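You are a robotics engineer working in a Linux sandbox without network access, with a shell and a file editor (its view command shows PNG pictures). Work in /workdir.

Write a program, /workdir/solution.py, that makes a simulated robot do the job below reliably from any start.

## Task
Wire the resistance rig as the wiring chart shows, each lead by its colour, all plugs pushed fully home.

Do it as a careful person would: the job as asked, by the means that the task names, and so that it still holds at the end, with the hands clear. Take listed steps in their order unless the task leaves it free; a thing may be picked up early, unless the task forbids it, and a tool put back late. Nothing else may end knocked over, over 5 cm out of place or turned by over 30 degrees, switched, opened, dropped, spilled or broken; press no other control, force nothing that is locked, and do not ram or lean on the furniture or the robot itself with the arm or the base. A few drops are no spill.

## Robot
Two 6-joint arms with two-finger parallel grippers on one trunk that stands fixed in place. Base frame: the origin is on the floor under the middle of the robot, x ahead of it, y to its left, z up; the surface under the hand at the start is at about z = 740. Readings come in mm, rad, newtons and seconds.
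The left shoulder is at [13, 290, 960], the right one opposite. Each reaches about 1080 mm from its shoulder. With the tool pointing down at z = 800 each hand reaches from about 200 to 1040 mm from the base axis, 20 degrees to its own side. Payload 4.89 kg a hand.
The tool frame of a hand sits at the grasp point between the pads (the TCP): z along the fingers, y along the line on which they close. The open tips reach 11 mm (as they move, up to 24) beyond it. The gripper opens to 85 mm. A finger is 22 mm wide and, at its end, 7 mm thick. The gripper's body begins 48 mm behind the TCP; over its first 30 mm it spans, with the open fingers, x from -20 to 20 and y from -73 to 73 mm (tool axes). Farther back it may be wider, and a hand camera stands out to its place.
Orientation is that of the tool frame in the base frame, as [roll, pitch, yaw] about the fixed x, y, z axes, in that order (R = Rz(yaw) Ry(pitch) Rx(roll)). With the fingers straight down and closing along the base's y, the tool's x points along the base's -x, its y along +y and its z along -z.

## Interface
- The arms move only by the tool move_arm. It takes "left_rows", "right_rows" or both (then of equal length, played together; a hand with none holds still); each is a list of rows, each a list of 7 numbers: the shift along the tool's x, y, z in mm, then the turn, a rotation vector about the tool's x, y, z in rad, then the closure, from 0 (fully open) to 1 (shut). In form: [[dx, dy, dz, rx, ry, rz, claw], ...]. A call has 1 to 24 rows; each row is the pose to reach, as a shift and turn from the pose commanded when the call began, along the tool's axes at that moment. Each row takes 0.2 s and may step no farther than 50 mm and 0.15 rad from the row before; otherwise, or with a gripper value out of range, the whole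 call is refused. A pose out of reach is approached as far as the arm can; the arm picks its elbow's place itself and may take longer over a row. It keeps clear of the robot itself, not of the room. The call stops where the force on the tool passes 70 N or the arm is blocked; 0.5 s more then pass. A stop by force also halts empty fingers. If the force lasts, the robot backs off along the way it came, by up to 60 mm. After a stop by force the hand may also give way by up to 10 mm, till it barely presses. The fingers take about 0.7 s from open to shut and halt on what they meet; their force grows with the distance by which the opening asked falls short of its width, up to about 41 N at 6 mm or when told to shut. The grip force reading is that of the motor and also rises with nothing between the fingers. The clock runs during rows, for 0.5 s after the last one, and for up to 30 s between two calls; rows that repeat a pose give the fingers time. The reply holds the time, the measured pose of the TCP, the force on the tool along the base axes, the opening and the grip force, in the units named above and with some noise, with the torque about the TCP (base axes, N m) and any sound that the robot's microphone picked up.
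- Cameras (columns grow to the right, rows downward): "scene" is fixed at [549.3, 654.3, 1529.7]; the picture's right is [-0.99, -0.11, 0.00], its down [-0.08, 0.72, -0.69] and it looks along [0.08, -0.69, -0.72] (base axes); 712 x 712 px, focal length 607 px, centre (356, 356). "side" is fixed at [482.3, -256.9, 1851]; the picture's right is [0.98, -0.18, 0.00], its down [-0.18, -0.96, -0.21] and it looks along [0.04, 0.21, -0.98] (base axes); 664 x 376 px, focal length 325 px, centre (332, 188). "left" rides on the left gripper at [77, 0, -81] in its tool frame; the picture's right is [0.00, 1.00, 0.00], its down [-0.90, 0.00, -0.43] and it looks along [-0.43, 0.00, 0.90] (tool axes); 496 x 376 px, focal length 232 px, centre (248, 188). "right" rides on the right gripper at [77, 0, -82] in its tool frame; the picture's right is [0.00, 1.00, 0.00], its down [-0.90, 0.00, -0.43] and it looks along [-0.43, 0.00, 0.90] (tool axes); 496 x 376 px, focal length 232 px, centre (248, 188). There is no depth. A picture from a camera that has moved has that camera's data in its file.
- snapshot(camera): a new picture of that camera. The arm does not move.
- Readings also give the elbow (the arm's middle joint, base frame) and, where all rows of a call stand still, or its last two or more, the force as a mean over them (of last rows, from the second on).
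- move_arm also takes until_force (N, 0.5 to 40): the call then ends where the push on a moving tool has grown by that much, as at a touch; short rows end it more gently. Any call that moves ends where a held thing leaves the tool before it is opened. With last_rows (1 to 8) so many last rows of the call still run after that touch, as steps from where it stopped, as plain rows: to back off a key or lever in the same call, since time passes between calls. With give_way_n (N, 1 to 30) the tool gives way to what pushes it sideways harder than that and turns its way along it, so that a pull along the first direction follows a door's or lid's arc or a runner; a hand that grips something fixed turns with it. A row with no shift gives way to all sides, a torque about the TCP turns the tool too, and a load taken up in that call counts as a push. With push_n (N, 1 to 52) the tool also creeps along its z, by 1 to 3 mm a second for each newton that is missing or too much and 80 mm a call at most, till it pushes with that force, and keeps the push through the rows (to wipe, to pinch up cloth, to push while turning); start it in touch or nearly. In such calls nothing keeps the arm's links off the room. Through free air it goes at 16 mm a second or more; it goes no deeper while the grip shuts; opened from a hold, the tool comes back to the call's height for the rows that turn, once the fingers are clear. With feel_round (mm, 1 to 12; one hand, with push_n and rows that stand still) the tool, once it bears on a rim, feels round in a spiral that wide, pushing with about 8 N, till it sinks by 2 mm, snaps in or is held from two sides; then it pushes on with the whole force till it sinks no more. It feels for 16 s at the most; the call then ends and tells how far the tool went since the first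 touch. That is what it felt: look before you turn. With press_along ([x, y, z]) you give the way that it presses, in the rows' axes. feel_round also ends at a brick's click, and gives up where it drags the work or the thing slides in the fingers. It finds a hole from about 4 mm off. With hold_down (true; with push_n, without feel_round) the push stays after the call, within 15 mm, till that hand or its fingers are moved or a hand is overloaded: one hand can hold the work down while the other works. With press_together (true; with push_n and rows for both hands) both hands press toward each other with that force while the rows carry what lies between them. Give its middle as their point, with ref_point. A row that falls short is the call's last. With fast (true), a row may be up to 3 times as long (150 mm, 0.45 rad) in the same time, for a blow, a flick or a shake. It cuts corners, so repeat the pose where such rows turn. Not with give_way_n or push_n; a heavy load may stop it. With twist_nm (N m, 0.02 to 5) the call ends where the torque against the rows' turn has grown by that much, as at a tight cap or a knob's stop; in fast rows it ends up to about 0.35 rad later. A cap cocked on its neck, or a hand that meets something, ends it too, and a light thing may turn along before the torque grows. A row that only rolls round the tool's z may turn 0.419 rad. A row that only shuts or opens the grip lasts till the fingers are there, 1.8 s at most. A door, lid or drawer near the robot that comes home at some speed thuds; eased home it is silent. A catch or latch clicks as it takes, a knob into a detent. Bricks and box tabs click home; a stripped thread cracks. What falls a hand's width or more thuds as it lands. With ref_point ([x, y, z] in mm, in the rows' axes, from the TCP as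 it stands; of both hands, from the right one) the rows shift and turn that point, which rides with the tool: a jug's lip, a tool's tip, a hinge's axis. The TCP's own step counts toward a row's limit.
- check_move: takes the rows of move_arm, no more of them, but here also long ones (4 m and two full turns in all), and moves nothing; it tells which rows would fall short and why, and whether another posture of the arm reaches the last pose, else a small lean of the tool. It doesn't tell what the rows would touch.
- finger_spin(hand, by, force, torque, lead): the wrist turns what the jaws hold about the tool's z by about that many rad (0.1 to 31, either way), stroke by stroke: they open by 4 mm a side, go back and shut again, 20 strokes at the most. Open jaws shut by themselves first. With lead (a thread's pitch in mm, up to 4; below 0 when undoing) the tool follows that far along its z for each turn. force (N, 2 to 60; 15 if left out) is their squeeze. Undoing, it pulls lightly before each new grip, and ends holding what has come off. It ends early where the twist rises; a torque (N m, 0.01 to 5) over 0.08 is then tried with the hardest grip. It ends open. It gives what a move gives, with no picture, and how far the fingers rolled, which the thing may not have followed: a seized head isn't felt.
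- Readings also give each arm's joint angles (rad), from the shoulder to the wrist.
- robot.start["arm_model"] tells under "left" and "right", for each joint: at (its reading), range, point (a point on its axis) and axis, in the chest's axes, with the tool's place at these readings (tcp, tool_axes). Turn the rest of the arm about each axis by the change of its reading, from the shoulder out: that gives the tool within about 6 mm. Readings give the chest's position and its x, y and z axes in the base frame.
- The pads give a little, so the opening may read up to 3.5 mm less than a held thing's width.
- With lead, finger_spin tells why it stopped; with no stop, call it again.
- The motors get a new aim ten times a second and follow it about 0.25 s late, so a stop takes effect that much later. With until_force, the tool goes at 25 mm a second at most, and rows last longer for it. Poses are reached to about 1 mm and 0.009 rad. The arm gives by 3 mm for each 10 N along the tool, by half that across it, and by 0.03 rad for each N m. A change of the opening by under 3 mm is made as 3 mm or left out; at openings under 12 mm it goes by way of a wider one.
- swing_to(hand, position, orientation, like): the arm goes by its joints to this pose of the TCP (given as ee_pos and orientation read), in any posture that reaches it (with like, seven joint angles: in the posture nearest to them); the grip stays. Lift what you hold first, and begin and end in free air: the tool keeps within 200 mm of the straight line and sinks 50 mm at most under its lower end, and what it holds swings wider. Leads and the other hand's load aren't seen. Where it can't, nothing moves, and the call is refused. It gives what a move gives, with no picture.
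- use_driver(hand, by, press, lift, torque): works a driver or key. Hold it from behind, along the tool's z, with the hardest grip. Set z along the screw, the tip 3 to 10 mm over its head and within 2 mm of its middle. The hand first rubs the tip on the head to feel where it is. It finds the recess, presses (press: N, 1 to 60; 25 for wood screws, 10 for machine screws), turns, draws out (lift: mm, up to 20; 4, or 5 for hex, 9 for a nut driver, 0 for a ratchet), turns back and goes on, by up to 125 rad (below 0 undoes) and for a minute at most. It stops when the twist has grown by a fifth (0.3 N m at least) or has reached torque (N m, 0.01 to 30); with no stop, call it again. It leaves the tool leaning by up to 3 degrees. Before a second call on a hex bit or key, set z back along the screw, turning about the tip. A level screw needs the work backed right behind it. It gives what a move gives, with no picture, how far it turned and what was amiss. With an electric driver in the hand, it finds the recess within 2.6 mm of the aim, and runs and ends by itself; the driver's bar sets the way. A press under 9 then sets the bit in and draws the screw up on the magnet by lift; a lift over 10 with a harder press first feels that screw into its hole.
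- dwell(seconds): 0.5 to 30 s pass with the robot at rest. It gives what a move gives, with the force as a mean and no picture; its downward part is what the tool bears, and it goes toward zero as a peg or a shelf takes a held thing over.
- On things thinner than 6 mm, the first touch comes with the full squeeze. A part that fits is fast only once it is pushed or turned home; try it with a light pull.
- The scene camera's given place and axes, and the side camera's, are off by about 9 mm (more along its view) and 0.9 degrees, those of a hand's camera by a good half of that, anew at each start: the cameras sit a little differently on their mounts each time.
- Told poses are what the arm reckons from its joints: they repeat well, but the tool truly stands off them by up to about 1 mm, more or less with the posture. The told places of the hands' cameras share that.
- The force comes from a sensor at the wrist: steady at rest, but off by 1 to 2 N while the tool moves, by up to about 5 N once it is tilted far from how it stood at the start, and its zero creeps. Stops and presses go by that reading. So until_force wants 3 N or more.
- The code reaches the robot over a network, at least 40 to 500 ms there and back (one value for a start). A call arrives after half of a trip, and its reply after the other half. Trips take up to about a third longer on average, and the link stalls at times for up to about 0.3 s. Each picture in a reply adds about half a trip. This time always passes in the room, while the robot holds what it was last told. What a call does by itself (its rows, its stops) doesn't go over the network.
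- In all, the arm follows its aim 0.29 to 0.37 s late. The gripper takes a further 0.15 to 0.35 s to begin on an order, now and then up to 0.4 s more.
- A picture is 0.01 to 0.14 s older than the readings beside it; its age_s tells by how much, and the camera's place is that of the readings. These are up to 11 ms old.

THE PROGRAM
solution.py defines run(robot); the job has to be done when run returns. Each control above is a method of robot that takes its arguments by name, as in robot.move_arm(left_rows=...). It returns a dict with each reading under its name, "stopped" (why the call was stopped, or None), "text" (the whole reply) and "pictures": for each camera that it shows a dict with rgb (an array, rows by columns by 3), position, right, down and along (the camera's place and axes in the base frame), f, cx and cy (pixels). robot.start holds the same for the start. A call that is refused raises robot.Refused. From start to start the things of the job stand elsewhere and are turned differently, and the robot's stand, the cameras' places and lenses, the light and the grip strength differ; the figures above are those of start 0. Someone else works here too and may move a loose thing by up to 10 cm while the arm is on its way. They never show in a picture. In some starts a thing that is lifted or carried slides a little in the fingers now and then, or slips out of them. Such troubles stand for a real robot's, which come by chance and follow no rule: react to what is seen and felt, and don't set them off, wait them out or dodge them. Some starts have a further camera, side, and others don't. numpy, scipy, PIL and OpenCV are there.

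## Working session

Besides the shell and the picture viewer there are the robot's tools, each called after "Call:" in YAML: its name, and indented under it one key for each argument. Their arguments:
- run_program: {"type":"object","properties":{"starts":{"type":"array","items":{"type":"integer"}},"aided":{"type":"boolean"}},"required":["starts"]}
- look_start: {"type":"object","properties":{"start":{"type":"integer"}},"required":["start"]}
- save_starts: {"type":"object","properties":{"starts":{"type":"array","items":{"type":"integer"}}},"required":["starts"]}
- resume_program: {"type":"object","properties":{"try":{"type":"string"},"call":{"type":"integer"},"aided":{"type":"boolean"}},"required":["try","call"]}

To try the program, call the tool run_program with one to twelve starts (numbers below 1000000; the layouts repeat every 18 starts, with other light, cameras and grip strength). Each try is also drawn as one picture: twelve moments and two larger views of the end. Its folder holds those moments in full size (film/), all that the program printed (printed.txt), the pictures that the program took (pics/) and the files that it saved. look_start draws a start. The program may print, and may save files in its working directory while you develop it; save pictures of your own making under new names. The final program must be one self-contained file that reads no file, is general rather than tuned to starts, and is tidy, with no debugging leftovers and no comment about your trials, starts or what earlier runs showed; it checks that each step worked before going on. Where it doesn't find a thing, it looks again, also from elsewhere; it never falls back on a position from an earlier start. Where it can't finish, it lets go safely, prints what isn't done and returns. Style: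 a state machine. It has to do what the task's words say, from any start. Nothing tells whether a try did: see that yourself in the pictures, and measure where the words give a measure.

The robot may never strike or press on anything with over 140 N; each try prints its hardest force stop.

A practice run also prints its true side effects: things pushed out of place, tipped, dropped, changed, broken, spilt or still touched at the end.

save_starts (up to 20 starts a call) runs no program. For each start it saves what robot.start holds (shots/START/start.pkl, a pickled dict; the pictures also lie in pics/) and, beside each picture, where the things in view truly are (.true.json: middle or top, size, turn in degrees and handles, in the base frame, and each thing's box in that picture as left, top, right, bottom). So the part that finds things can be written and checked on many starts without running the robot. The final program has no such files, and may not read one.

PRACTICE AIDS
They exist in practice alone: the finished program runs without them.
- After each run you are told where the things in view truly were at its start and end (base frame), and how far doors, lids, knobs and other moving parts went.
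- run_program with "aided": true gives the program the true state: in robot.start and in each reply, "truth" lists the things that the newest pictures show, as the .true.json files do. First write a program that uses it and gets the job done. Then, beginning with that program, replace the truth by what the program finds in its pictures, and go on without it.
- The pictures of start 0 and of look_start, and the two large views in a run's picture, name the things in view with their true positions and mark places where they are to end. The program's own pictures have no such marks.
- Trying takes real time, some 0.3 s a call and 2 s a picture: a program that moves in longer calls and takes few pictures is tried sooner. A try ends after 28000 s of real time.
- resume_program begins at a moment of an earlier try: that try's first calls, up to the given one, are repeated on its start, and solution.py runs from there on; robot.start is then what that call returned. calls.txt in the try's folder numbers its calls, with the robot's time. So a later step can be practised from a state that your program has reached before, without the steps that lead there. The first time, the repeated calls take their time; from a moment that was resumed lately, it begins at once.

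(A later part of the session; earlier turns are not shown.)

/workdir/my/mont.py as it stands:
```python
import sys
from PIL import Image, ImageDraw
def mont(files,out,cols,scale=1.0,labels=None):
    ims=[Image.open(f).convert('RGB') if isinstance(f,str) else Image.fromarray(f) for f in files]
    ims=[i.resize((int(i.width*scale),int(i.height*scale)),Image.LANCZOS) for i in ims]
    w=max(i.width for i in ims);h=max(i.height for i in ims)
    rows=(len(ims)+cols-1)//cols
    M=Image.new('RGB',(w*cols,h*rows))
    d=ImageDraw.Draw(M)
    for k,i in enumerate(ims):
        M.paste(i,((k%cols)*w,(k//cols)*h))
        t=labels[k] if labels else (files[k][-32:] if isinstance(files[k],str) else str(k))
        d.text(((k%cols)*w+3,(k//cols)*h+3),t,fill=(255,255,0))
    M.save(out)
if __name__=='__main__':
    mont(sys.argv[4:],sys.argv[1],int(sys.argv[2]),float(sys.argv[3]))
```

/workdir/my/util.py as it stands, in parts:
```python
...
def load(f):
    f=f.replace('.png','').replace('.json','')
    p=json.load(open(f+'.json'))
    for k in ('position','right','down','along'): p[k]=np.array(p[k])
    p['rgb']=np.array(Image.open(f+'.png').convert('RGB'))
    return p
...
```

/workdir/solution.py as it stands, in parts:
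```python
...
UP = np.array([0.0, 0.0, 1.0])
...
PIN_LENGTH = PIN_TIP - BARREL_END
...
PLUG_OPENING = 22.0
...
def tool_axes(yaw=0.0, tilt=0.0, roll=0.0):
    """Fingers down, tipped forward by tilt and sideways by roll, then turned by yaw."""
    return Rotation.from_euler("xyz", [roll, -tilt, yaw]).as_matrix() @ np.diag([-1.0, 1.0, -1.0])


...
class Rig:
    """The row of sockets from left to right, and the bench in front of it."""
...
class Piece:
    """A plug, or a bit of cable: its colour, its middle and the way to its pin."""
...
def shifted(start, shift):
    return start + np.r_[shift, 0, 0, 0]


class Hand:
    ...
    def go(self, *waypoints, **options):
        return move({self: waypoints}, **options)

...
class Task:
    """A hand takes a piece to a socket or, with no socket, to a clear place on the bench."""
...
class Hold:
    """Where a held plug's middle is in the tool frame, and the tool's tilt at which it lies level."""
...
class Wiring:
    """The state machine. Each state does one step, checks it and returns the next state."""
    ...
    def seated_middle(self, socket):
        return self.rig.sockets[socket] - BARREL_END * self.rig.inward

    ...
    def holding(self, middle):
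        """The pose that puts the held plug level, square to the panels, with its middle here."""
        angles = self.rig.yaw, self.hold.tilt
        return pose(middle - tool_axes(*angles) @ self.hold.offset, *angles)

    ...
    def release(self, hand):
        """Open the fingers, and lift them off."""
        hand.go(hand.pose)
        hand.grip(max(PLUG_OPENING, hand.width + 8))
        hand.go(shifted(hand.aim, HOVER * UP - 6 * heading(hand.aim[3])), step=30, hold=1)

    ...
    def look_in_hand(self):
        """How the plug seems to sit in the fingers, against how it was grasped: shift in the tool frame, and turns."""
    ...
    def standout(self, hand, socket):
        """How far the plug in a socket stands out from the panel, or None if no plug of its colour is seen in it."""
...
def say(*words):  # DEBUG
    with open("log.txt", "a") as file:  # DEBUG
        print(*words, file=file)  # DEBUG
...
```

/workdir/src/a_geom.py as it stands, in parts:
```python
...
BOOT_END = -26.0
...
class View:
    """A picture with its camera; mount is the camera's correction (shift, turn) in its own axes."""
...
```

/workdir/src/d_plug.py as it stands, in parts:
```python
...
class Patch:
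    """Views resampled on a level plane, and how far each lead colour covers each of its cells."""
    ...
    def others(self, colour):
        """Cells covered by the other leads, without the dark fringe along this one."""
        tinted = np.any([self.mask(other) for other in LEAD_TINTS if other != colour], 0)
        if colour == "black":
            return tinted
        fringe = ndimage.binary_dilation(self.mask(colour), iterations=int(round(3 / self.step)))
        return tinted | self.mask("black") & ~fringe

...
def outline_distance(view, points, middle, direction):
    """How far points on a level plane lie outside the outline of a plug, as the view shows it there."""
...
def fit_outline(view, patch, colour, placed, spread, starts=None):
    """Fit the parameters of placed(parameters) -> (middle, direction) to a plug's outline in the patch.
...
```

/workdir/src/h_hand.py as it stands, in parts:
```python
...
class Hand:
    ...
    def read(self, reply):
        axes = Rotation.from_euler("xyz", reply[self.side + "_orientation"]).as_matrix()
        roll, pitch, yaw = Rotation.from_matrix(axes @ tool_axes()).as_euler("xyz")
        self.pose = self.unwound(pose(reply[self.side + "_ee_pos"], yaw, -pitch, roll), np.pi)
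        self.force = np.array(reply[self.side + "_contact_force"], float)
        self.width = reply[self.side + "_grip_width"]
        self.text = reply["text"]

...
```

```bash
cd /workdir; grep -n "==\|standout\|pushed" runs/009_start3/log.txt | sed -n '50,75p'; echo; awk '/== grasp .*green., 9/{f=1} f{print; n++} n>34{exit}' runs/009_start3/log.txt | cut -c1-260
```

```text
196:== approach ('right', 'green', None)
200:== recover ('right', 'green', None)
201:== inspect ('right', 'green', None)
205:== choose None
206:== approach ('right', 'green', None)
210:== grasp ('right', 'green', None)
215:== carry ('right', 'green', None)
217:== set_down ('right', 'green', None)
222:== inspect ('right', 'green', None)
226:== choose None
227:== approach ('right', 'green', 9)
232:== grasp ('right', 'green', 9)
237:== carry ('right', 'green', 9)
239:== align ('right', 'green', 9)
242:== enter ('right', 'green', 9)
250:  pushed -9.7 False
256:  standout 9 right [9.6 0.7] 0.007 was None
257:== inspect ('right', 'green', 9)
261:== choose None
262:== approach ('right', 'red', 2)
268:== recover ('right', 'red', 2)
270:== inspect ('right', 'red', 2)
274:== choose None
275:== approach ('right', 'black', 7)
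280:== grasp ('right', 'black', 7)
285:== lay_out ('right', 'black', 7)

== grasp ('right', 'green', 9)
   . 343.2 r to 502 -423 811|-0.65 0.15 err 0.0 -0.6 0.4|0.002 -0.004 F -1 1 1 w 22.3  
   . 345.8 r to 502 -423 766|-0.65 0.15 err -0.1 -0.5 0.3|0.002 -0.004 F -1 1 1 w 22.3 {'until_force': 6} 
   . 347.6 r to 502 -423 766|-0.65 0.15 err -0.1 -0.5 0.3|0.002 -0.004 F -1 1 1 w 13.0  
  held [-1.4  0.  19.7] 0.146 change [-0.22 -0.64  0.25  0.09  0.01] misfit 0.007
== carry ('right', 'green', 9)
   . 356.6 r to 552 -431 831|0.00 0.15 err -0.2 -0.6 0.5|0.001 -0.001 F -1 1 1 w 13.0 {'until_force': 7.0} 
== align ('right', 'green', 9)
  held [-1.4  0.  19.7] 0.146 change [-0.63 -0.69  0.37  0.12  0.  ] misfit 0.019
  slid [-0.41 -0.05  0.12  0.03 -0.01]
== enter ('right', 'green', 9)
   . 359.3 r to 654 -431 796|0.00 0.15 err 0.1 -0.5 -0.0|0.001 0.000 F -0 2 1 w 13.0  
   . 361.4 r to 669 -431 796|0.00 0.15 err -8.2 0.6 0.9|0.003 -0.005 F -1 2 1 w 13.0 {'until_force': 11.0} stopped in row 7 (right hand): the force on the tool changed by as much as was asked; the 
  entry depth 1.8 off [0.6 0.9]
   . 362.5 r to 654 -430 797|0.00 0.15 err -0.3 -0.7 -0.9|-0.004 0.004 F -0 1 1 w 13.0  
   . 365.3 r to 669 -430 797|0.00 0.15 err -3.4 0.4 0.5|-0.001 -0.005 F -2 1 1 w 13.0 {'until_force': 11.0} stopped in row 8 (right hand): the force on the tool changed by as much as was asked; the 
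  entry depth 6.6 off [0.4 0.5]
   . 367.3 r to 685 -430 797|0.00 0.15 err -17.7 -0.2 -0.4|0.008 -0.004 F -2 1 -0 w 13.0 {'until_force': 24.0} stopped in row 7 (right hand): the force on the tool changed by as much as was asked; the 
  pushed -9.7 False
   . 368.4 r to 667 -430 797|0.01 0.14 err -0.1 0.0 -0.1|0.000 0.007 F -5 1 1 w 13.0  
   . 370.6 r to 667 -430 797|0.01 0.14 err -0.1 0.0 -0.2|-0.000 0.008 F -1 1 1 w 22.3  
   . 372.3 r to 661 -430 882|0.01 0.15 err 0.1 -0.9 0.4|0.000 0.002 F -1 1 1 w 22.3  
   . 373.5 r to 671 -431 881|0.00 0.15 err 0.8 0.6 -0.4|-0.001 -0.000 F -1 1 0 w 22.3  
   . 373.5 l to 405 391 1081|0.00 0.00 err 0.7 -0.6 -0.2|0.005 -0.000 F -1 -0 -1 w 21.6  
  standout 9 right [9.6 0.7] 0.007 was None
== inspect ('right', 'green', 9)
   . 376.2 l to 545 111 1071|0.00 0.00 err 0.1 -0.3 -0.4|0.005 -0.002 F -1 -0 -1 w 21.6  
   . 376.2 r to 545 -289 1071|0.00 0.00 err -0.4 -0.1 1.0|-0.002 -0.002 F -0 1 0 w 22.3  
  loose red [-83. -58.] 0.00 s0.88 c77; red [ -81. -162.] 0.00 s0.81 c10; black [-91. -23.] 0.00 s0.81 c0; black [ -83. -230.] -0.13 s0.77 c136;
== choose None
== approach ('right', 'red', 2)
   . 380.3 r to 610 -251 851|0.00 0.15 err 0.8 -0.5 -0.9|-0.002 0.004 F -0 1 0 w 22.3  
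   . 380.3 l to 405 391 1081|0.00 0.00 err 0.2 -0.4 0.1|0.005 -0.000 F -1 -0 0 w 21.6  
  misfit 0.021
  hover [ 611.9 -250.9  747.1] 0.071 moved [-2.2 -0.4  0. ] crowd 72.0 score 0.89143884
```

```bash
cd /workdir; awk '/== enter .*yellow., 3/{f=1} f{print; n++} n>14{exit}' runs/009_start3/log.txt | cut -c1-260; grep -h "standout" runs/009_start*/log.txt | awk '{print}' | sort -k2,2n -s | cut -c1-80 | awk 'NR%1==0' | paste - - - | head -50
```

```text
== enter ('left', 'yellow', 3)
   . 168.5 l to 654 23 796|0.00 0.15 err -0.0 0.6 -0.3|-0.000 0.002 F -0 -0 -0 w 13.0  
   . 170.9 l to 669 23 796|0.00 0.15 err -0.6 0.6 -0.0|-0.000 0.000 F -3 0 -1 w 13.0 {'until_force': 11.0} 
  entry depth 9.4 off [ 0.6 -0. ]
   . 173.9 l to 685 23 796|0.00 0.15 err -8.5 -0.0 0.4|-0.004 -0.012 F -6 -1 0 w 13.0 {'until_force': 24.0} stopped in row 9 (left hand): the force on the tool changed by as much as was asked; the c heard: snap
  pushed -0.5 True
   . 174.9 l to 676 23 796|-0.00 0.14 err -0.1 0.0 -0.1|-0.000 0.005 F -5 -1 -0 w 13.0  
   . 176.7 l to 676 23 796|-0.00 0.14 err 0.6 0.1 -0.3|0.009 0.014 F -0 -1 -0 w 21.6  
   . 178.4 l to 671 23 881|0.01 0.15 err -0.6 0.5 0.1|-0.000 0.000 F -0 -0 -1 w 21.6  
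   . 179.6 l to 670 23 881|0.00 0.15 err 0.2 0.2 -0.4|-0.002 0.002 F -0 -0 -1 w 21.6  
   . 179.6 r to 405 -569 1081|0.00 0.00 err -0.5 -1.0 0.4|-0.004 -0.005 F -1 1 0 w 21.6  
  standout 3 left [ 1.6 -0.1] 0.001 was None
== inspect ('left', 'yellow', 3)
   . 182.3 l to 535 151 1046|0.00 0.00 err 0.3 1.7 -0.4|-0.004 0.002 F -0 -1 -0 w 21.6  
   . 182.3 r to 535 -329 1046|0.00 0.00 err -1.1 1.1 0.4|0.005 0.004 F -1 -0 1 w 21.6  
  standout 0 left [-0.3  0.2] 0.063 was None	  standout 0 left [-0.2  0.3] 0.066 was -0.3180301374891004	  standout 0 left [ 0.1 -0.2] 0.029 was -0.3180301374891004
  standout 0 left [0.7 0. ] 0.0 was None	  standout 0 left [ 0.6 -0.3] 0.002 was 0.7345889653865716	  standout 0 left [ 0.8 -0.3] 0.002 was None
  standout 0 left [0.4 0.1] 0.002 was 0.7617839411473679	  standout 0 left [0.3 0.1] 0.005 was 0.7617839411473679	  standout 0 left [-0.1 -0.1] 0.0 was None
  standout 0 left [0.1 0.2] 0.001 was -0.11724537168654808	  standout 0 left [ 0.9 -0.2] 0.005 was None	  standout 0 left [ 0.8 -0.2] 0.004 was 0.8637557491229865
  standout 0 left [0.5 0. ] 0.0 was None	  standout 0 left [0.3 0.1] 0.0 was 0.5161126329640797	  standout 1 left [0.2 0.1] 0.041 was None
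  standout 1 left [0.1 0. ] 0.041 was 0.18922406355192287	  standout 1 left [-0.1 -0.2] 0.046 was 0.18922406355192287	  standout 1 left [-0.2  0.1] 0.036 was None
  standout 1 left [0.2 0.1] 0.034 was -0.21752228965385806	  standout 1 left [ 0.2 -0.2] 0.031 was None	  standout 1 left [-0.2 -0.3] 0.011 was 0.16382891427635793
  standout 1 left [ 0.  -0.5] 0.029 was 0.16382891427635793	  standout 1 left [ 0.1 -0.2] 0.055 was None	  standout 1 left [-0.4 -0.2] 0.052 was 0.06694830173981378
  standout 1 left [ 0.7 -0.1] 0.051 was None	  standout 1 left [ 0.9 -0.4] 0.054 was 0.7232025965387192	  standout 1 left [-0.3  0.1] 0.049 was None
  standout 1 left [-0.2 -0. ] 0.058 was -0.3351383924632213	  standout 2 right [-13.2  -4. ] 0.333 was None	  standout 2 left [-19.8  -0. ] 0.357 was -inf
  standout 2 left [ 0.2 -0.1] 0.0 was None	  standout 2 left [ 0.1 -0.1] 0.001 was 0.1853226243628948	  standout 2 left [ 0.8 -0.5] 0.002 was None
  standout 2 left [ 0.7 -0.2] 0.001 was 0.7660448986038615	  standout 2 left [0.7 0.2] 0.002 was None	  standout 2 left [0.3 0.4] 0.002 was 0.7004321050142142
  standout 2 left [0.6 0.2] 0.002 was 0.7004321050142142	  standout 2 left [ 0.3 -0.1] 0.001 was None	  standout 2 left [ 0.1 -0.3] 0.002 was 0.28844266635890076
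  standout 2 right [0.5 0. ] 0.0 was None	  standout 2 left [ 1.2 -0. ] 0.001 was 0.5236242485395359	  standout 2 left [ 1.1 -0.5] 0.001 was 0.5236242485395359
  standout 2 left [ 0.7 -0.1] 0.001 was None	  standout 2 left [ 0.7 -0. ] 0.0 was 0.7481014541350403	  standout 3 left [ 0.9 -0.4] 0.001 was None
  standout 3 left [ 0.6 -0.6] 0.002 was 0.9158186144557048	  standout 3 left [ 0.7 -0.5] 0.001 was 0.9158186144557048	  standout 3 left [ 1.8 -0.4] 0.001 was None
  standout 3 left [ 1.4 -0.3] 0.001 was 1.7610025530437485	  standout 3 left [1.1 0. ] 0.0 was None	  standout 3 left [1.3 0.1] 0.007 was 1.138972418116748
  standout 3 left [1.3 0. ] 0.001 was 1.138972418116748	  standout 3 left [ 1.  -0.3] 0.001 was None	  standout 3 left [ 1.2 -0.4] 0.002 was 0.9504104567642937
  standout 3 left [ 1.6 -0.1] 0.001 was None	  standout 3 left [ 2.1 -0.1] 0.005 was 1.6237023614541237	  standout 3 left [1.3 0.2] 0.0 was None
  standout 3 left [1.1 0.4] 0.001 was 1.311465086843941	  standout 4 right [ 0.8 -0.4] 0.009 was None	  standout 4 right [ 0.7 -0.5] 0.01 was 0.80513159838233
  standout 4 right [ 0.6 -0.5] 0.009 was 0.80513159838233	  standout 4 left [ 1.6 -0.4] 0.001 was None	  standout 4 right [1.2 0.1] 0.006 was 1.625034633847504
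  standout 4 left [1.3 0.7] 0.001 was None	  standout 4 left [1.4 0.9] 0.001 was 1.271647805423486	  standout 4 left [1.3 0.9] 0.001 was 1.271647805423486
  standout 4 left [ 1.4 -0.4] 0.001 was None	  standout 4 right [0.6 0.3] 0.004 was 1.3734062504001991	  standout 4 right [1.1 0.3] 0.001 was None
  standout 4 right [1.  0.3] 0.001 was 1.1378347362691366	  standout 4 left [ 1.5 -0.2] 0.001 was None	  standout 4 left [ 2.1 -0. ] 0.0 was 1.4653451697831112
  standout 4 left [ 1.4 -0.1] 0.0 was 1.4653451697831112	  standout 5 right [ 0.3 -0.3] 0.004 was None	  standout 5 right [ 0.3 -0.2] 0.002 was 0.2581554621003684
  standout 5 right [ 0.1 -0.3] 0.002 was 0.2581554621003684	  standout 5 right [ 0.3 -0.3] 0.003 was None	  standout 5 right [ 0.6 -0.4] 0.004 was 0.2825825674839385
  standout 5 left [-0.3 -1.8] 0.057 was None	  standout 5 left [-20.1  -0. ] 1.0 was -0.2507717991047875	  standout 5 right [ 3.7 -1.1] 0.08 was None
  standout 5 left [4.  0.3] 0.068 was -inf	  standout 5 left [4.2 0.5] 0.059 was -inf	  standout 5 right [0.4 0.1] 0.002 was None
  standout 5 right [0.  0.3] 0.003 was 0.3575342078148633	  standout 5 right [-0.2  0.1] 0.0 was None	  standout 5 right [0.3 0.1] 0.001 was -0.15319741715859259
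  standout 5 right [-0.2 -0. ] 0.0 was None	  standout 5 left [1.1 0.2] 0.001 was -0.2151230539340795	  standout 5 left [ 0.9 -0.2] 0.001 was -0.2151230539340795
  standout 6 right [-0.4 -0.1] 0.002 was None	  standout 6 right [-0.1 -0.3] 0.003 was -0.420117829318842	  standout 6 right [ 0. -0.] 0.003 was -0.420117829318842
  standout 6 right [0.2 0.4] 0.004 was None	  standout 6 right [0.2 0.2] 0.005 was 0.20166952876034971	  standout 6 left [0.5 0.6] 0.002 was None
  standout 6 left [0.6 1. ] 0.001 was 0.5369109072762737	  standout 6 left [0.3 0.8] 0.001 was 0.5369109072762737	  standout 6 right [ 0.4 -0.1] 0.035 was None
  standout 6 right [ 0.1 -0.1] 0.042 was 0.40216221371095867	  standout 6 right [-0.5 -0.1] 0.004 was None	  standout 6 right [-0.4 -0.2] 0.002 was -0.5064306840115221
  standout 6 left [0.3 0.3] 0.006 was None	  standout 6 right [-1.3  0. ] 0.004 was 0.2646457651964479	  standout 7 right [ 0.5 -0.2] 0.056 was None
  standout 7 right [0.4 0.2] 0.057 was 0.5368515309558862	  standout 7 right [ 0.1 -0. ] 0.058 was 0.5368515309558862	  standout 7 right [ 0.6 -0.3] 0.048 was None
  standout 7 right [0.5 0. ] 0.044 was 0.615701965488745	  standout 7 right [ 0.6 -0.5] 0.039 was None	  standout 7 right [ 0.5 -0.2] 0.041 was 0.5704337647231795
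  standout 7 right [ 0.8 -0.1] 0.056 was 0.5704337647231795	  standout 7 right [0.2 0.1] 0.047 was None	  standout 7 right [0.4 0. ] 0.051 was 0.17389650302160842
  standout 7 right [2.4 0.2] 0.055 was None	  standout 7 right [2.6 0.1] 0.051 was -inf	  standout 7 right [ 0.1 -0.2] 0.059 was -inf
  standout 7 right [-0.1  0. ] 0.057 was None	  standout 7 right [-0.1 -0. ] 0.053 was -0.06905485031049644	  standout 8 right [ 0.3 -0. ] 0.001 was None
  standout 8 right [0.3 0.4] 0.001 was 0.3267758835640165	  standout 8 right [0.2 0.4] 0.002 was 0.3267758835640165	  standout 8 right [0.4 0.1] 0.001 was None
  standout 8 right [0.5 0.5] 0.001 was 0.3845120394385548	  standout 8 right [0.7 0.3] 0.004 was None	  standout 8 right [0.8 0.2] 0.003 was 0.6991326789834991
  standout 8 right [1.  0.3] 0.005 was 0.6991326789834991	  standout 8 right [0.7 0.2] 0.002 was None	  standout 8 right [0.4 0.2] 0.0 was 0.6536495961248425
  standout 8 right [0.2 0. ] 0.0 was None	  standout 8 right [0.5 0.2] 0.002 was 0.23246157171789403	  standout 8 right [ 0.4 -0.1] 0.0 was None
  standout 8 right [0.7 0. ] 0.0 was 0.44408534231008223	  standout 9 right [-0.  -0.1] 0.002 was None	  standout 9 right [-0.1  0.3] 0.004 was -0.0013789335345919386
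  standout 9 right [-0.   0.4] 0.004 was -0.0013789335345919386	  standout 9 right [-0.1  0.2] 0.005 was None	  standout 9 right [-0.   0.4] 0.006 was -0.05591294448976689
  standout 9 right [0.5 0.1] 0.004 was None	  standout 9 right [0.5 0.3] 0.007 was 0.46447864903869984	  standout 9 right [0.4 0.5] 0.001 was 0.46447864903869984
  standout 9 right [0.3 0. ] 0.003 was None	  standout 9 right [0.1 0.2] 0.004 was 0.26809911386731644	  standout 9 right [9.6 0.7] 0.007 was None
  standout 9 right [9.5 0.7] 0.008 was -inf	  standout 9 right [4.7 0.1] 0.004 was -inf	  standout 9 right [-0.3 -0.2] 0.003 was None
  standout 9 right [-0.3  0.2] 0.006 was -0.26059071563076047		
```

```bash
cd /workdir; ls runs/009_start3 | head -80 | tr '\n' ' '; echo; grep -n "35[0-9]\.\|36[0-9]\." runs/009_start3/calls.txt | cut -c1-120 | head -20; grep -n "  rig" -A3 runs/009_start3/log.txt | cut -c1-400;  grep -n "  rig" -A3 runs/009_start11/log.txt | cut -c1-400; awk '/== grasp .*blue., 5/{f=1} f{print; n++} n>24{exit}' runs/009_start11/log.txt | cut -c1-220
```

```text
calls.txt film film.png held01_0.pkl held01_1.pkl held02_0.pkl held02_1.pkl held03_0.pkl held03_1.pkl held04_0.pkl held04_1.pkl held05_0.pkl held05_1.pkl held08_0.pkl held08_1.pkl held10_0.pkl held10_1.pkl held11_0.pkl held11_1.pkl held12_0.pkl held12_1.pkl held13_0.pkl held13_1.pkl hover01.png hover02.png hover03.png hover04.png hover05.png hover07.png hover08.png hover09.png hover10.png hover11.png hover12.png hover13.png log.txt map01.png map02.png map03.png map04.png map05.png map06.png map07.png map08.png map09.png map10.png map11.png map12.png map13.png pics printed.txt seat01_8.png seat02_5.png seat03_3.png seat04_4.png seat05_6.png seat08_9.png seat10_7.png seat11_1.png seat12_2.png seat13_0.png seat13_1.png seat13_2.png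 seat13_3.png seat13_4.png seat13_5.png seat13_6.png seat13_7.png seat13_8.png seat13_9.png solution.py 
148:148 356.6 s move_arm
149:149 356.7 s snapshot
150:150 359.3 s move_arm
151:151 361.4 s move_arm
152:152 362.5 s move_arm
153:153 365.3 s move_arm
154:154 367.3 s move_arm
155:155 368.4 s move_arm
15:  rig [694.9 -88.5 740.6] [ 342.5  282.5  163.4  111.3    0.4  -51.7 -103.5 -155.5 -282.5 -342.5] {'left': array([-3.96838600e+00,  2.39864615e+00,  2.84617980e+00, -7.81344009e-03,
16-       -1.69241755e-03, -1.25451996e-02]), 'right': array([-7.34166476e-01, -5.54567977e-01, -1.10979659e+01,  1.23350325e-02,
17-       -3.37186459e-03, -2.86164798e-03])}
18-== read_chart None
15:  rig [794.1 111.8 740.3] [ 343.2  283.3  164.2  112.1    0.7  -51.4 -103.5 -155.6 -282.9 -343.2] {'left': array([-5.06754689, -3.28935561, -1.6582637 ,  0.00616532,  0.01227654,
16-        0.0081876 ]), 'right': array([ 2.80866156e+00,  1.16488537e+00, -1.48834804e+00, -5.21247270e-03,
17-        5.09828355e-03, -1.09773045e-03])}
18-== read_chart None
== grasp ('left', 'blue', 5)
   . 351.9 l to 662 -27 811|0.62 0.15 err 0.1 -0.6 -0.5|0.002 -0.003 F 0 1 0 w 22.3  
   . 354.8 l to 662 -27 766|0.62 0.15 err 0.3 -0.1 -0.0|0.002 -0.003 F 0 0 0 w 22.3 {'until_force': 6} 
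   . 357.4 l to 662 -27 766|0.62 0.15 err 0.2 -0.1 0.1|0.004 0.004 F 0 0 1 w 13.0  
  held [-1.4  0.  19.5] 0.154 change [ 0.11  0.08 -0.01  0.01 -0.01] misfit 0.004
== carry ('left', 'blue', 5)
   . 368.2 l to 651 60 830|0.00 0.15 err 0.6 0.1 0.0|0.006 0.001 F 0 0 0 w 13.0 {'until_force': 7.0} 
== align ('left', 'blue', 5)
  held [-1.4  0.  19.5] 0.154 change [ 3.14 -1.43 -0.01 -0.03  0.05] misfit 0.018
  slid [ 3.03 -1.51  0.   -0.04  0.06]
== enter ('left', 'blue', 5)
   . 371.8 l to 753 60 795|0.00 0.15 err 0.4 -0.2 -0.5|0.006 0.001 F -0 1 0 w 13.0  
   . 374.6 l to 768 60 795|0.00 0.15 err -1.9 -0.7 -1.2|0.005 -0.007 F -7 1 -2 w 13.0 {'until_force': 11.0} 
  entry depth 8.1 off [-0.7 -1.2]
   . 377.5 l to 784 60 794|0.00 0.15 err -4.9 -0.4 0.0|0.004 -0.014 F -18 1 3 w 12.2 {'until_force': 24.0} 
  pushed 3.1 False
   . 379.0 l to 779 59 794|0.01 0.14 err 0.2 -0.1 1.9|0.000 -0.000 F -2 0 3 w 12.2  
   . 381.2 l to 779 59 796|0.01 0.14 err -0.2 -0.2 -2.2|0.000 0.000 F 0 1 0 w 22.3  
   . 383.1 l to 773 59 879|0.01 0.14 err 0.1 0.6 0.4|0.000 0.000 F -0 0 -0 w 22.3  
   . 384.6 l to 770 60 880|0.00 0.15 err 0.3 0.7 -0.2|0.002 0.002 F -0 1 -0 w 22.3  
   . 384.6 r to 505 -369 1080|0.00 0.00 err 0.1 -0.1 -0.4|-0.003 0.002 F -0 -0 -1 w 22.3  
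  standout 5 left [-0.3 -1.8] 0.057 was None
== inspect ('left', 'blue', 5)
   . 388.4 l to 634 352 1045|0.00 0.00 err 0.5 0.7 -0.3|-0.002 0.005 F -0 -0 -0 w 22.3  
   . 388.4 r to 634 -128 1045|0.00 0.00 err 0.2 0.1 -1.1|-0.003 0.002 F -1 -0 -1 w 22.3  
```

```bash
cd /workdir; cat > my/exp_head.py <<'EOF'


def setup3(robot):
    w = Wiring(robot)
    ys = np.array([342.5, 282.5, 163.4, 111.3, 0.4, -51.7, -103.5, -155.5, -282.5, -342.5]) - 88.5
    w.rig = Rig(np.column_stack([np.full(10, 694.9), ys, np.full(10, 776.6)]))
    w.hands[0].mount = np.array([-3.968, 2.3986, 2.846, -7.813e-03, -1.692e-03, -1.2545e-02])
    w.hands[1].mount = np.array([-0.734, -0.5546, -11.098, 1.2335e-02, -3.372e-03, -2.862e-03])
    w.colours = "red black red yellow yellow blue green black blue green".split()
    hand = w.hands[1]
    hand.opening = 0.0
    w.hands[0].opening = PLUG_OPENING
    w.task = Task(hand, Piece("green", [0, 0, 0], 0), 9)
    w.hold = Hold(np.array([-1.4, 0, 19.7]), 0.146)
    return w, hand
EOF
cat > my/exp1.py <<'EOF'


def run(robot):
    w, hand = setup3(robot)
    inward = w.rig.inward
    w.look_in_hand()
    home = w.holding(w.seated_middle(9))
    at_depth = lambda d: shifted(home, (d - PIN_LENGTH) * inward)
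    depth = lambda: round(PIN_LENGTH + (hand.pose - home)[:3] @ inward, 1)
    hand.go(shifted(at_depth(-20), 15 * UP), at_depth(-5), step=20, hold=1)
    hand.go(at_depth(10), step=2, until_force=7)
    say("depth", depth(), hand.text)
    along = lambda: (tool_axes(*hand.aim[3:]).T @ inward).tolist()
    hand.go(hand.aim, hold=2, push_n=24, feel_round=4, press_along=along())
    say("depth", depth(), hand.text)
    w.look_in_hand()
    w.release(hand)
    w.standout(hand, 9)
EOF
cat src/*.py my/exp_head.py my/exp1.py > solution.py
```

```text
(no output)
```

Call:
resume_program:
  try: "009_start3"
  call: 148

```text
start 3: the program ran to its end; ended at 372 s after 10 calls; force stops 0; side effects: none; picture: runs/010_start3/film.png
truly, at the start (base frame, mm): red patch lead middle [486.0, -194.0, 743.0]; red banana plug middle [616.0, -146.0, 746.0], turned -89.0 degrees; red banana plug middle [618.0, -236.0, 746.0], turned -89.0 degrees; yellow patch lead middle [444.0, 272.0, 743.0]; yellow banana plug middle [582.0, 287.0, 746.0], turned -103.0 degrees; yellow banana plug middle [562.0, 199.0, 746.0], turned -103.0 degrees; black patch lead middle [458.0, -219.0, 742.0]; black banana plug middle [606.0, -110.0, 746.0], turned -89.0 degrees; black banana plug middle [611.0, -320.0, 746.0], turned -89.0 degrees; blue patch lead middle [486.0, -497.0, 743.0]; blue banana plug middle [614.0, -442.0, 746.0], turned -85.0 degrees; blue banana plug middle [621.0, -532.0, 746.0], turned -85.0 degrees; green patch lead middle [461.0, 137.0, 743.0]; green banana plug middle [600.0, 136.0, 746.0], turned -109.0 degrees; green banana plug middle [570.0, 51.0, 746.0], turned -109.0 degrees
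truly, at the end (base frame, mm): red patch lead middle [484.0, -198.0, 743.0]; red banana plug middle [616.0, -146.0, 746.0], turned -89.0 degrees; red banana plug middle [615.0, -250.0, 747.0], turned -86.0 degrees; yellow patch lead middle [571.0, -41.0, 757.0]; yellow banana plug middle [684.0, -87.0, 776.0], turned -90.0 degrees; yellow banana plug middle [684.0, 24.0, 776.0], turned -90.0 degrees; black patch lead middle [459.0, -216.0, 742.0]; black banana plug middle [606.0, -110.0, 746.0], turned -89.0 degrees; black banana plug middle [614.0, -318.0, 747.0], turned -96.0 degrees; blue patch lead middle [590.0, -263.0, 760.0]; blue banana plug middle [684.0, -370.0, 776.0], turned -90.0 degrees; blue banana plug middle [684.0, -139.0, 776.0], turned -90.0 degrees; green patch lead middle [569.0, -325.0, 763.0]; green banana plug middle [674.0, -431.0, 775.0], turned 92.0 degrees; green banana plug middle [684.0, -191.0, 776.0], turned -90.0 degrees
```

```bash
cd /workdir; cut -c1-330 runs/010_start3/log.txt | grep -v "^right_j\|^left_\|^chest\|elbow"
```

```text
  held [-1.4  0.  19.7] 0.146 change [-0.83 -0.82  0.36  0.12  0.01] misfit 0.02
   . 359.3 r to 654 -431 796|-0.00 0.15 err 0.4 0.9 -0.2|0.002 0.001 F -1 2 1 w 13.0  
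   . 361.3 r to 669 -431 796|-0.00 0.15 err -8.5 0.6 0.3|0.002 0.001 F -0 1 1 w 13.0 {'until_force': 7} stopped in row 7 (right hand): the force on the tool changed by as much as was asked; the 
depth 1.5 clock: 361.3
right_ee_pos: [660.1, -430.4, 796.2]
right_orientation: [-3.14, 0.147, -3.14]
right_contact_force: [-0.3, 0.6, 0.9]
right_ft_torque: [-0.09, -0.02, -0.02]
right_grip_width: 13.0
right_finger_force: 31.8
right joints allow a turn about the tool's z of: [3.316, -2.793]
stopped in row 7 (right hand): the force on the tool changed by as much as was asked; the commanded pose now lies on the row's line, as far along as the tool got
   . 365.1 r to 660 -430 796|0.00 0.15 err 7.4 0.0 1.3|-0.000 -0.030 F -4 0 1 w 13.0 {'push_n': 24, 'feel_round': 4, 'press_along': [-0.9892136876004093, -0.0013593734862597658, 0.14647331623106044]} stopped in row 3 (right hand): it sank and bears again, or is held from two sides; the com
depth 8.9 clock: 365.1
right_ee_pos: [667.5, -430.4, 797.5]
right_orientation: [3.134, 0.117, -3.14]
right_contact_force: [-3.5, 0.4, 0.9]
right_mean force: [-9.47, 1.31, 2.91]
right_ft_torque: [-0.12, -0.14, 0.0]
right_grip_width: 13.0
right_finger_force: 32.3
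right joints allow a turn about the tool's z of: [3.316, -2.793]
the right tool went since the first touch: [7.6, 0.1, 1.2]
stopped in row 3 (right hand): it sank and bears again, or is held from two sides; the commanded pose is now the measured one
  held [-1.4  0.  19.7] 0.146 change [-0.35 -0.79  0.24  0.08  0.01] misfit 0.006
   . 366.5 r to 668 -430 798|0.00 0.12 err 0.0 -0.1 0.0|0.000 0.002 F -5 1 1 w 13.0  
   . 368.7 r to 668 -430 798|0.00 0.12 err 0.0 -0.1 0.0|0.000 0.002 F -1 1 0 w 22.3  
   . 370.4 r to 662 -430 882|0.00 0.12 err 0.7 0.1 -0.3|0.000 0.002 F -1 1 0 w 22.3  
   . 371.6 r to 670 -431 881|-0.00 0.15 err 0.8 -0.2 -0.4|0.004 0.000 F -0 1 1 w 22.3  
   . 371.6 l to 405 392 1081|-0.00 0.00 err 0.1 0.4 -0.1|-0.004 -0.000 F -0 -1 -1 w 21.6  
  standout 9 right [ 9.4 -0.6] 0.015 was None
```

```bash
cd /workdir; cat > my/exp1.py <<'EOF'


def run(robot):
    w, hand = setup3(robot)
    inward = w.rig.inward
    v = w.look_in_hand()
    w.hold.offset[1] = v[1]
    w.hold.tilt += 0.08
    home = w.holding(w.seated_middle(9))
    at_depth = lambda d: shifted(home, (d - PIN_LENGTH) * inward)
    depth = lambda: round(PIN_LENGTH + (hand.pose - home)[:3] @ inward, 1)
    hand.go(shifted(at_depth(-20), 15 * UP), at_depth(-5), step=20, hold=1)
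    hand.go(at_depth(10), step=2, until_force=7)
    say("depth", depth(), hand.text)
    hand.go(at_depth(26), step=2, until_force=24)
    say("depth", depth(), hand.text)
    w.look_in_hand()
    w.release(hand)
    w.standout(hand, 9)
EOF
cat src/*.py my/exp_head.py my/exp1.py > solution.py
```

```text
(no output)
```

Call:
resume_program:
  try: "009_start3"
  call: 148

```text
start 3: the program ran to its end; ended at 371 s after 10 calls; force stops 0; side effects: none; picture: runs/011_start3/film.png
truly, at the start (base frame, mm): red patch lead middle [486.0, -194.0, 743.0]; red banana plug middle [616.0, -146.0, 746.0], turned -89.0 degrees; red banana plug middle [618.0, -236.0, 746.0], turned -89.0 degrees; yellow patch lead middle [444.0, 272.0, 743.0]; yellow banana plug middle [582.0, 287.0, 746.0], turned -103.0 degrees; yellow banana plug middle [562.0, 199.0, 746.0], turned -103.0 degrees; black patch lead middle [458.0, -219.0, 742.0]; black banana plug middle [606.0, -110.0, 746.0], turned -89.0 degrees; black banana plug middle [611.0, -320.0, 746.0], turned -89.0 degrees; blue patch lead middle [486.0, -497.0, 743.0]; blue banana plug middle [614.0, -442.0, 746.0], turned -85.0 degrees; blue banana plug middle [621.0, -532.0, 746.0], turned -85.0 degrees; green patch lead middle [461.0, 137.0, 743.0]; green banana plug middle [600.0, 136.0, 746.0], turned -109.0 degrees; green banana plug middle [570.0, 51.0, 746.0], turned -109.0 degrees
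truly, at the end (base frame, mm): red patch lead middle [484.0, -198.0, 743.0]; red banana plug middle [616.0, -146.0, 746.0], turned -89.0 degrees; red banana plug middle [615.0, -250.0, 747.0], turned -86.0 degrees; yellow patch lead middle [571.0, -41.0, 757.0]; yellow banana plug middle [684.0, -87.0, 776.0], turned -90.0 degrees; yellow banana plug middle [684.0, 24.0, 776.0], turned -90.0 degrees; black patch lead middle [459.0, -216.0, 742.0]; black banana plug middle [606.0, -110.0, 746.0], turned -89.0 degrees; black banana plug middle [614.0, -318.0, 747.0], turned -96.0 degrees; blue patch lead middle [590.0, -263.0, 760.0]; blue banana plug middle [684.0, -370.0, 776.0], turned -90.0 degrees; blue banana plug middle [684.0, -139.0, 776.0], turned -90.0 degrees; green patch lead middle [573.0, -325.0, 763.0]; green banana plug middle [684.0, -430.0, 776.0], turned 90.0 degrees; green banana plug middle [684.0, -191.0, 776.0], turned -90.0 degrees
```

```bash
cd /workdir; cat > my/last.sh <<'EOF'
d=$(ls -dt /workdir/runs/* | head -1); cut -c1-${1:-200} $d/log.txt | grep -v "^right_j\|^left_j\|^chest\|elbow\|joints allow\|finger_force\|_orientation\|grip_width\|ee_pos\|^stopped\|contact_force"
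EOF
bash my/last.sh
```

```text
  held [-1.4  0.  19.7] 0.146 change [-0.84 -0.82  0.36  0.12  0.01] misfit 0.019
   . 359.4 r to 652 -430 795|0.00 0.23 err 0.1 0.3 -0.3|-0.000 0.002 F -1 1 1 w 13.0  
   . 361.9 r to 667 -430 795|0.00 0.23 err -1.7 -0.0 -1.4|-0.000 0.002 F 2 1 -1 w 13.0 {'until_force': 7} stopped in row 8 (right hand): the force on the tool changed by as much as was asked; the 
depth 8.3 clock: 361.9
left_ft_torque: [0.02, -0.11, -0.01]
right_ft_torque: [-0.1, -0.05, 0.01]
   . 364.6 r to 683 -430 795|0.00 0.23 err -7.7 -0.0 -0.6|-0.002 -0.016 F -21 1 0 w 13.0 {'until_force': 24}  heard: snap
depth 18.3 clock: 364.6
left_ft_torque: [0.07, -0.09, -0.01]
right_ft_torque: [-0.13, 0.16, 0.01]
heard: snap
  held [-1.4 -0.8 19.7] 0.226 change [-1.06 -0.08  0.01  0.01  0.  ] misfit 0.0
   . 365.9 r to 675 -430 795|-0.00 0.21 err 0.0 0.0 0.0|-0.000 0.002 F 2 1 -2 w 13.0  
   . 368.1 r to 675 -430 795|-0.00 0.21 err 0.0 0.0 0.0|0.000 0.002 F -1 1 0 w 22.3  
   . 369.8 r to 669 -430 880|-0.00 0.21 err -1.3 0.3 1.5|0.000 0.002 F -1 1 1 w 22.3  
   . 371.1 r to 670 -431 881|-0.00 0.15 err 0.4 0.1 -0.3|-0.002 -0.002 F -0 1 0 w 22.3  
   . 371.1 l to 405 392 1081|-0.00 0.00 err 0.2 -0.5 -0.1|-0.004 -0.000 F -1 -0 -1 w 21.6  
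  standout 9 right [-0.6  0.2] 0.002 was None
```

```bash
cd /workdir; ls runs/009_start3/pics | wc -l; ls runs/009_start3/pics | sed -n '1,12p;100,112p' | tr '\n' ' '; cat runs/009_start3/pics/$(ls runs/009_start3/pics | grep json | sed -n 60p); cat my/util.py; grep -c snapshot runs/009_start3/calls.txt; grep snapshot runs/009_start3/calls.txt | sed -n 55,62p
```

```text
196
000_left.json 000_left.png 000_right.json 000_right.png 000_scene.json 000_scene.png 000_side.json 000_side.png 002_left.json 002_left.png 003_right.json 003_right.png 155_right.png 157_right.json 157_right.png 169_left.json 169_left.png 170_right.json 170_right.png 172_right.json 172_right.png 176_right.json 176_right.png 179_right.json 179_right.png {"position": [522.2, -251.6, 919.8], "right": [0.002, 1.0, 0.0018], "down": [0.8259, -0.0026, 0.5637], "along": [0.5637, 0.0004, -0.8259], "f": 231.7, "cx": 248.0, "cy": 188.0, "age_s": 0.036}import json,numpy as np,cv2,sys,glob,os
from PIL import Image
sys.path.insert(0,'/workdir/my')
from mont import mont
def load(f):
    f=f.replace('.png','').replace('.json','')
    p=json.load(open(f+'.json'))
    for k in ('position','right','down','along'): p[k]=np.array(p[k])
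    p['rgb']=np.array(Image.open(f+'.png').convert('RGB'))
    return p
def proj(p,P):
    d=np.asarray(P,float)-p['position'];z=d@p['along']
    return np.stack([p['cx']+p['f']*(d@p['right'])/z,p['cy']+p['f']*(d@p['down'])/z],-1)
def ray(p,uv):
    d=p['along']+(uv[0]-p['cx'])/p['f']*p['right']+(uv[1]-p['cy'])/p['f']*p['down']
    return d/np.linalg.norm(d)
def onz(p,uv,z):
    d=ray(p,uv);return p['position']+d*(z-p['position'][2])/d[2]
def tri(obs):
    A=np.zeros((3,3));b=np.zeros(3)
    for p,uv in obs:
        d=ray(p,uv);M=np.eye(3)-np.outer(d,d);A+=M;b+=M@p['position']
    X=np.linalg.solve(A,b)
    return X,[np.round(proj(p,X)-uv,1) for p,uv in obs]
def warp(p,O,U,V,ur,vr,s):
    u,v=np.meshgrid(np.arange(ur[0],ur[1],1/s),np.arange(vr[0],vr[1],1/s))
    P=np.array(O)+u[...,None]*np.array(U)+v[...,None]*np.array(V)
    q=(proj(p,P)-0.5).astype(np.float32)
    return cv2.remap(p['rgb'],q[...,0],q[...,1],cv2.INTER_CUBIC)
def paint(patch,plugs=(),scale=1):
    col=dict(red=(255,0,0),yellow=(255,220,0),green=(0,170,0),blue=(0,60,255),black=(0,0,0))
    im=np.full(patch.seen.shape+(3,),255.0)
    for c,v in col.items():
        a=(patch.cover[c]*(patch.cover[c]>0.2))[...,None];im=im*(1-a)+a*np.array(v)
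    im[~patch.seen]=200
    im=cv2.resize(im.astype(np.uint8),None,fx=scale,fy=scale)
    H=lambda y:np.array([np.cos(y),np.sin(y),0])
    def px(P):
        d=P-patch.origin
        return (int((d@H(patch.yaw+np.pi/2)-patch.across[0])/patch.step*scale),int((d@H(patch.yaw)-patch.along[0])/patch.step*scale))
    for p in plugs:
        cv2.line(im,px(p.middle),px(p.middle+32*H(p.yaw)),(255,0,255),1);cv2.circle(im,px(p.middle),2,(255,255,255),-1)
    return np.ascontiguousarray(im[::-1,::-1])
94
162 376.6 s snapshot
164 380.5 s snapshot
167 384.3 s snapshot
168 384.7 s snapshot
170 388.8 s snapshot
174 394.9 s snapshot
180 439.5 s snapshot
191 459.1 s snapshot
```

```bash
cd /workdir; cat my/base.py; cat > my/sets.py <<'EOF'
import re,glob,os,numpy as np
from util import load
def runinfo(d):
    L=open(d+'/log.txt').read()
    m=re.search(r"  rig \[(.*?)\] \[(.*?)\] \{'left': array\(\[(.*?)\]\), 'right': array\(\[(.*?)\]\)",L,re.S)
    f=lambda s:np.array(s.replace(',',' ').split(),float)
    sl=float(re.findall(r"adjust .*\[(.*?)\]\s*\n",L)[-1].split()[1])
    o,ys=f(m[1]),f(m[2]);so=np.column_stack([o[0]+sl*ys,o[1]+ys,np.full(10,o[2]+36)])
    return so,{'left':f(m[3]),'right':f(m[4])}
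def shots(d,key):
    calls=[l.split() for l in open(d+'/calls.txt') if l[0].isdigit()]
    t=0;out=[]
    for l in open(d+'/log.txt'):
        if l.startswith('   .'):t=float(l.split()[1])
        if l.startswith(key):
            c=[c for c in calls if c[3]=='snapshot' and float(c[1])>=t-0.01][0]
            g=glob.glob(f'{d}/pics/{int(c[0]):03d}_*.png')
            if g:out.append((l,g[0]))
    return out
EOF
cat > my/t.py <<'EOF'
import sys;sys.path.insert(0,'my')
from util import *;from sets import *
src=''.join(open(f).read() for f in sorted(glob.glob('src/*.py')));exec(src)
say=lambda *a:None
cols="red black red yellow yellow blue green black blue green".split()
def fit2(view, patch, colour, placed, spread, starts):
    cells = patch.seen & ~patch.others(colour)
    points, shown = patch.points[cells], np.clip((patch.cover[colour][cells] - 0.25) / 0.55, 0, 1)
    spread=np.r_[spread,1.0]
    def misfit(values, chosen):
        model = expit((values[-1]-outline_distance(view, points[chosen], *placed(values))) / 0.4)
        return np.r_[model - shown[chosen], values / spread]
    values = min([np.r_[s,0] for s in starts], key=lambda start: np.sum(misfit(start, slice(None, None, 3)) ** 2))
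    for _ in range(2):
        middle, direction = placed(values)
        near = (np.abs(outline_distance(view, points, middle, direction)) < 3.5)
        near &= (points - middle) @ direction > BOOT_END - 4
        if near.sum()<100:return values,1
        fit = least_squares(misfit, values, x_scale=spread, max_nfev=15, args=(near,))
        values = fit.x
    return values, float(np.mean(np.abs(fit.fun) > 0.5))
if __name__=='__main__':
  for s in (0,1,3,8,11,15):
    d=f'runs/009_start{s}';so,mo=runinfo(d);w=Wiring.__new__(Wiring);w.rig=Rig(so);R={}
    for l,f in shots(d,'  standout'):
        k=int(l.split()[1]);side=l.split()[2];v=View(load(f),side,mo[side]);middle=w.seated_middle(k)
        placed=lambda values:(middle + w.rig.axes @ [-values[0], values[1], 0], w.rig.inward)
        patch = Patch([v], middle, w.rig.yaw, (-60, 14), (-20, 20), 0.5, w.on_bench)
        st=[np.array([out, 0.0]) for out in range(0, 18, 3)]
        a,_=fit_outline(v,patch,cols[k],placed,np.array([8,.5]),st);b,m=fit2(v,patch,cols[k],placed,np.array([8,.5]),st)
        R.setdefault(k,[]).append(f'{side[0]}{a[0]:.1f}>{b[0]:.1f}({b[2]:.1f})')
    print(s,' | '.join(f'{cols[k][:3]}{k} '+' '.join(R[k]) for k in sorted(R,key=lambda k:cols[k])))
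EOF
time python3 my/t.py
```

```text
import numpy as np, cv2, time, pickle
from scipy.spatial.transform import Rotation as Rot

def tool_axes(yaw=0.0, tilt=0.0):
    down = np.diag([-1.0, 1.0, -1.0])
    return Rot.from_euler('z', yaw).as_matrix() @ Rot.from_euler('y', -tilt).as_matrix() @ down

class Arm:
    def __init__(s, robot, side):
        s.robot, s.side = robot, side
        s.claw = 0.0
        s.take(robot.start)
    def take(s, r):
        s.r = r
        s.p = np.array(r[s.side + '_ee_pos'], float)
        s.R = Rot.from_euler('xyz', r[s.side + '_orientation']).as_matrix()
        s.F = np.array(r[s.side + '_contact_force'], float)
        s.T = np.array(r[s.side + '_ft_torque'], float)
        s.w = r[s.side + '_grip_width']
        return r
    def go(s, p, R=None, claw=None, step=45., hold=0, **kw):
        R = s.R if R is None else R
        if claw is not None: s.claw = claw
        while True:
            d = s.R.T @ (np.array(p, float) - s.p)
            rv = Rot.from_matrix(s.R.T @ R).as_rotvec()
            n = int(max(1, np.ceil(np.linalg.norm(d) / step), np.ceil(np.linalg.norm(rv) / 0.13)))
            rows = [list(map(float, np.r_[d * k / n, rv * k / n, s.claw])) for k in range(1, n + 1)]
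            rows += [rows[-1]] * hold
            t=time.time()
            r = s.take(s.robot.move_arm(**{s.side + '_rows': rows[:24]}, **kw))
            print(s.side,'go',np.round(p,1),'->',s.p,np.round(Rot.from_matrix(R.T@s.R).as_rotvec(),4),'F',s.F,'w',s.w,r['stopped'],'clock',r['clock'],'real %.1f'%(time.time()-t))
            if len(rows) <= 24 or r['stopped']: return r
    def look(s, cam=None):
        return s.robot.snapshot(camera=cam or s.side)['pictures'][cam or s.side]Traceback (most recent call last):
  File "/workdir/my/t.py", line 30, in <module>
    a,_=fit_outline(v,patch,cols[k],placed,np.array([8,.5]),st);b,m=fit2(v,patch,cols[k],placed,np.array([8,.5]),st)
                                                                    ~~~~^^^^^^^^^^^^^^^^^^^^^^^^^^^^^^^^^^^^^^^^^^^^
  File "/workdir/my/t.py", line 13, in fit2
    values = min([np.r_[s,0] for s in starts], key=lambda start: np.sum(misfit(start, slice(None, None, 3)) ** 2))
  File "/workdir/my/t.py", line 13, in <lambda>
    values = min([np.r_[s,0] for s in starts], key=lambda start: np.sum(misfit(start, slice(None, None, 3)) ** 2))
                                                                        ~~~~~~^^^^^^^^^^^^^^^^^^^^^^^^^^^^^
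  File "/workdir/my/t.py", line 11, in misfit
    model = expit((values[-1]-outline_distance(view, points[chosen], *placed(values))) / 0.4)
                              ~~~~~~~~~~~~~~~~^^^^^^^^^^^^^^^^^^^^^^^^^^^^^^^^^^^^^^^
  File "<string>", line 429, in outline_distance
IndexError: index 0 is out of bounds for axis 0 with size 0

real	0m0.567s
user	0m0.706s
sys	0m0.048s
```

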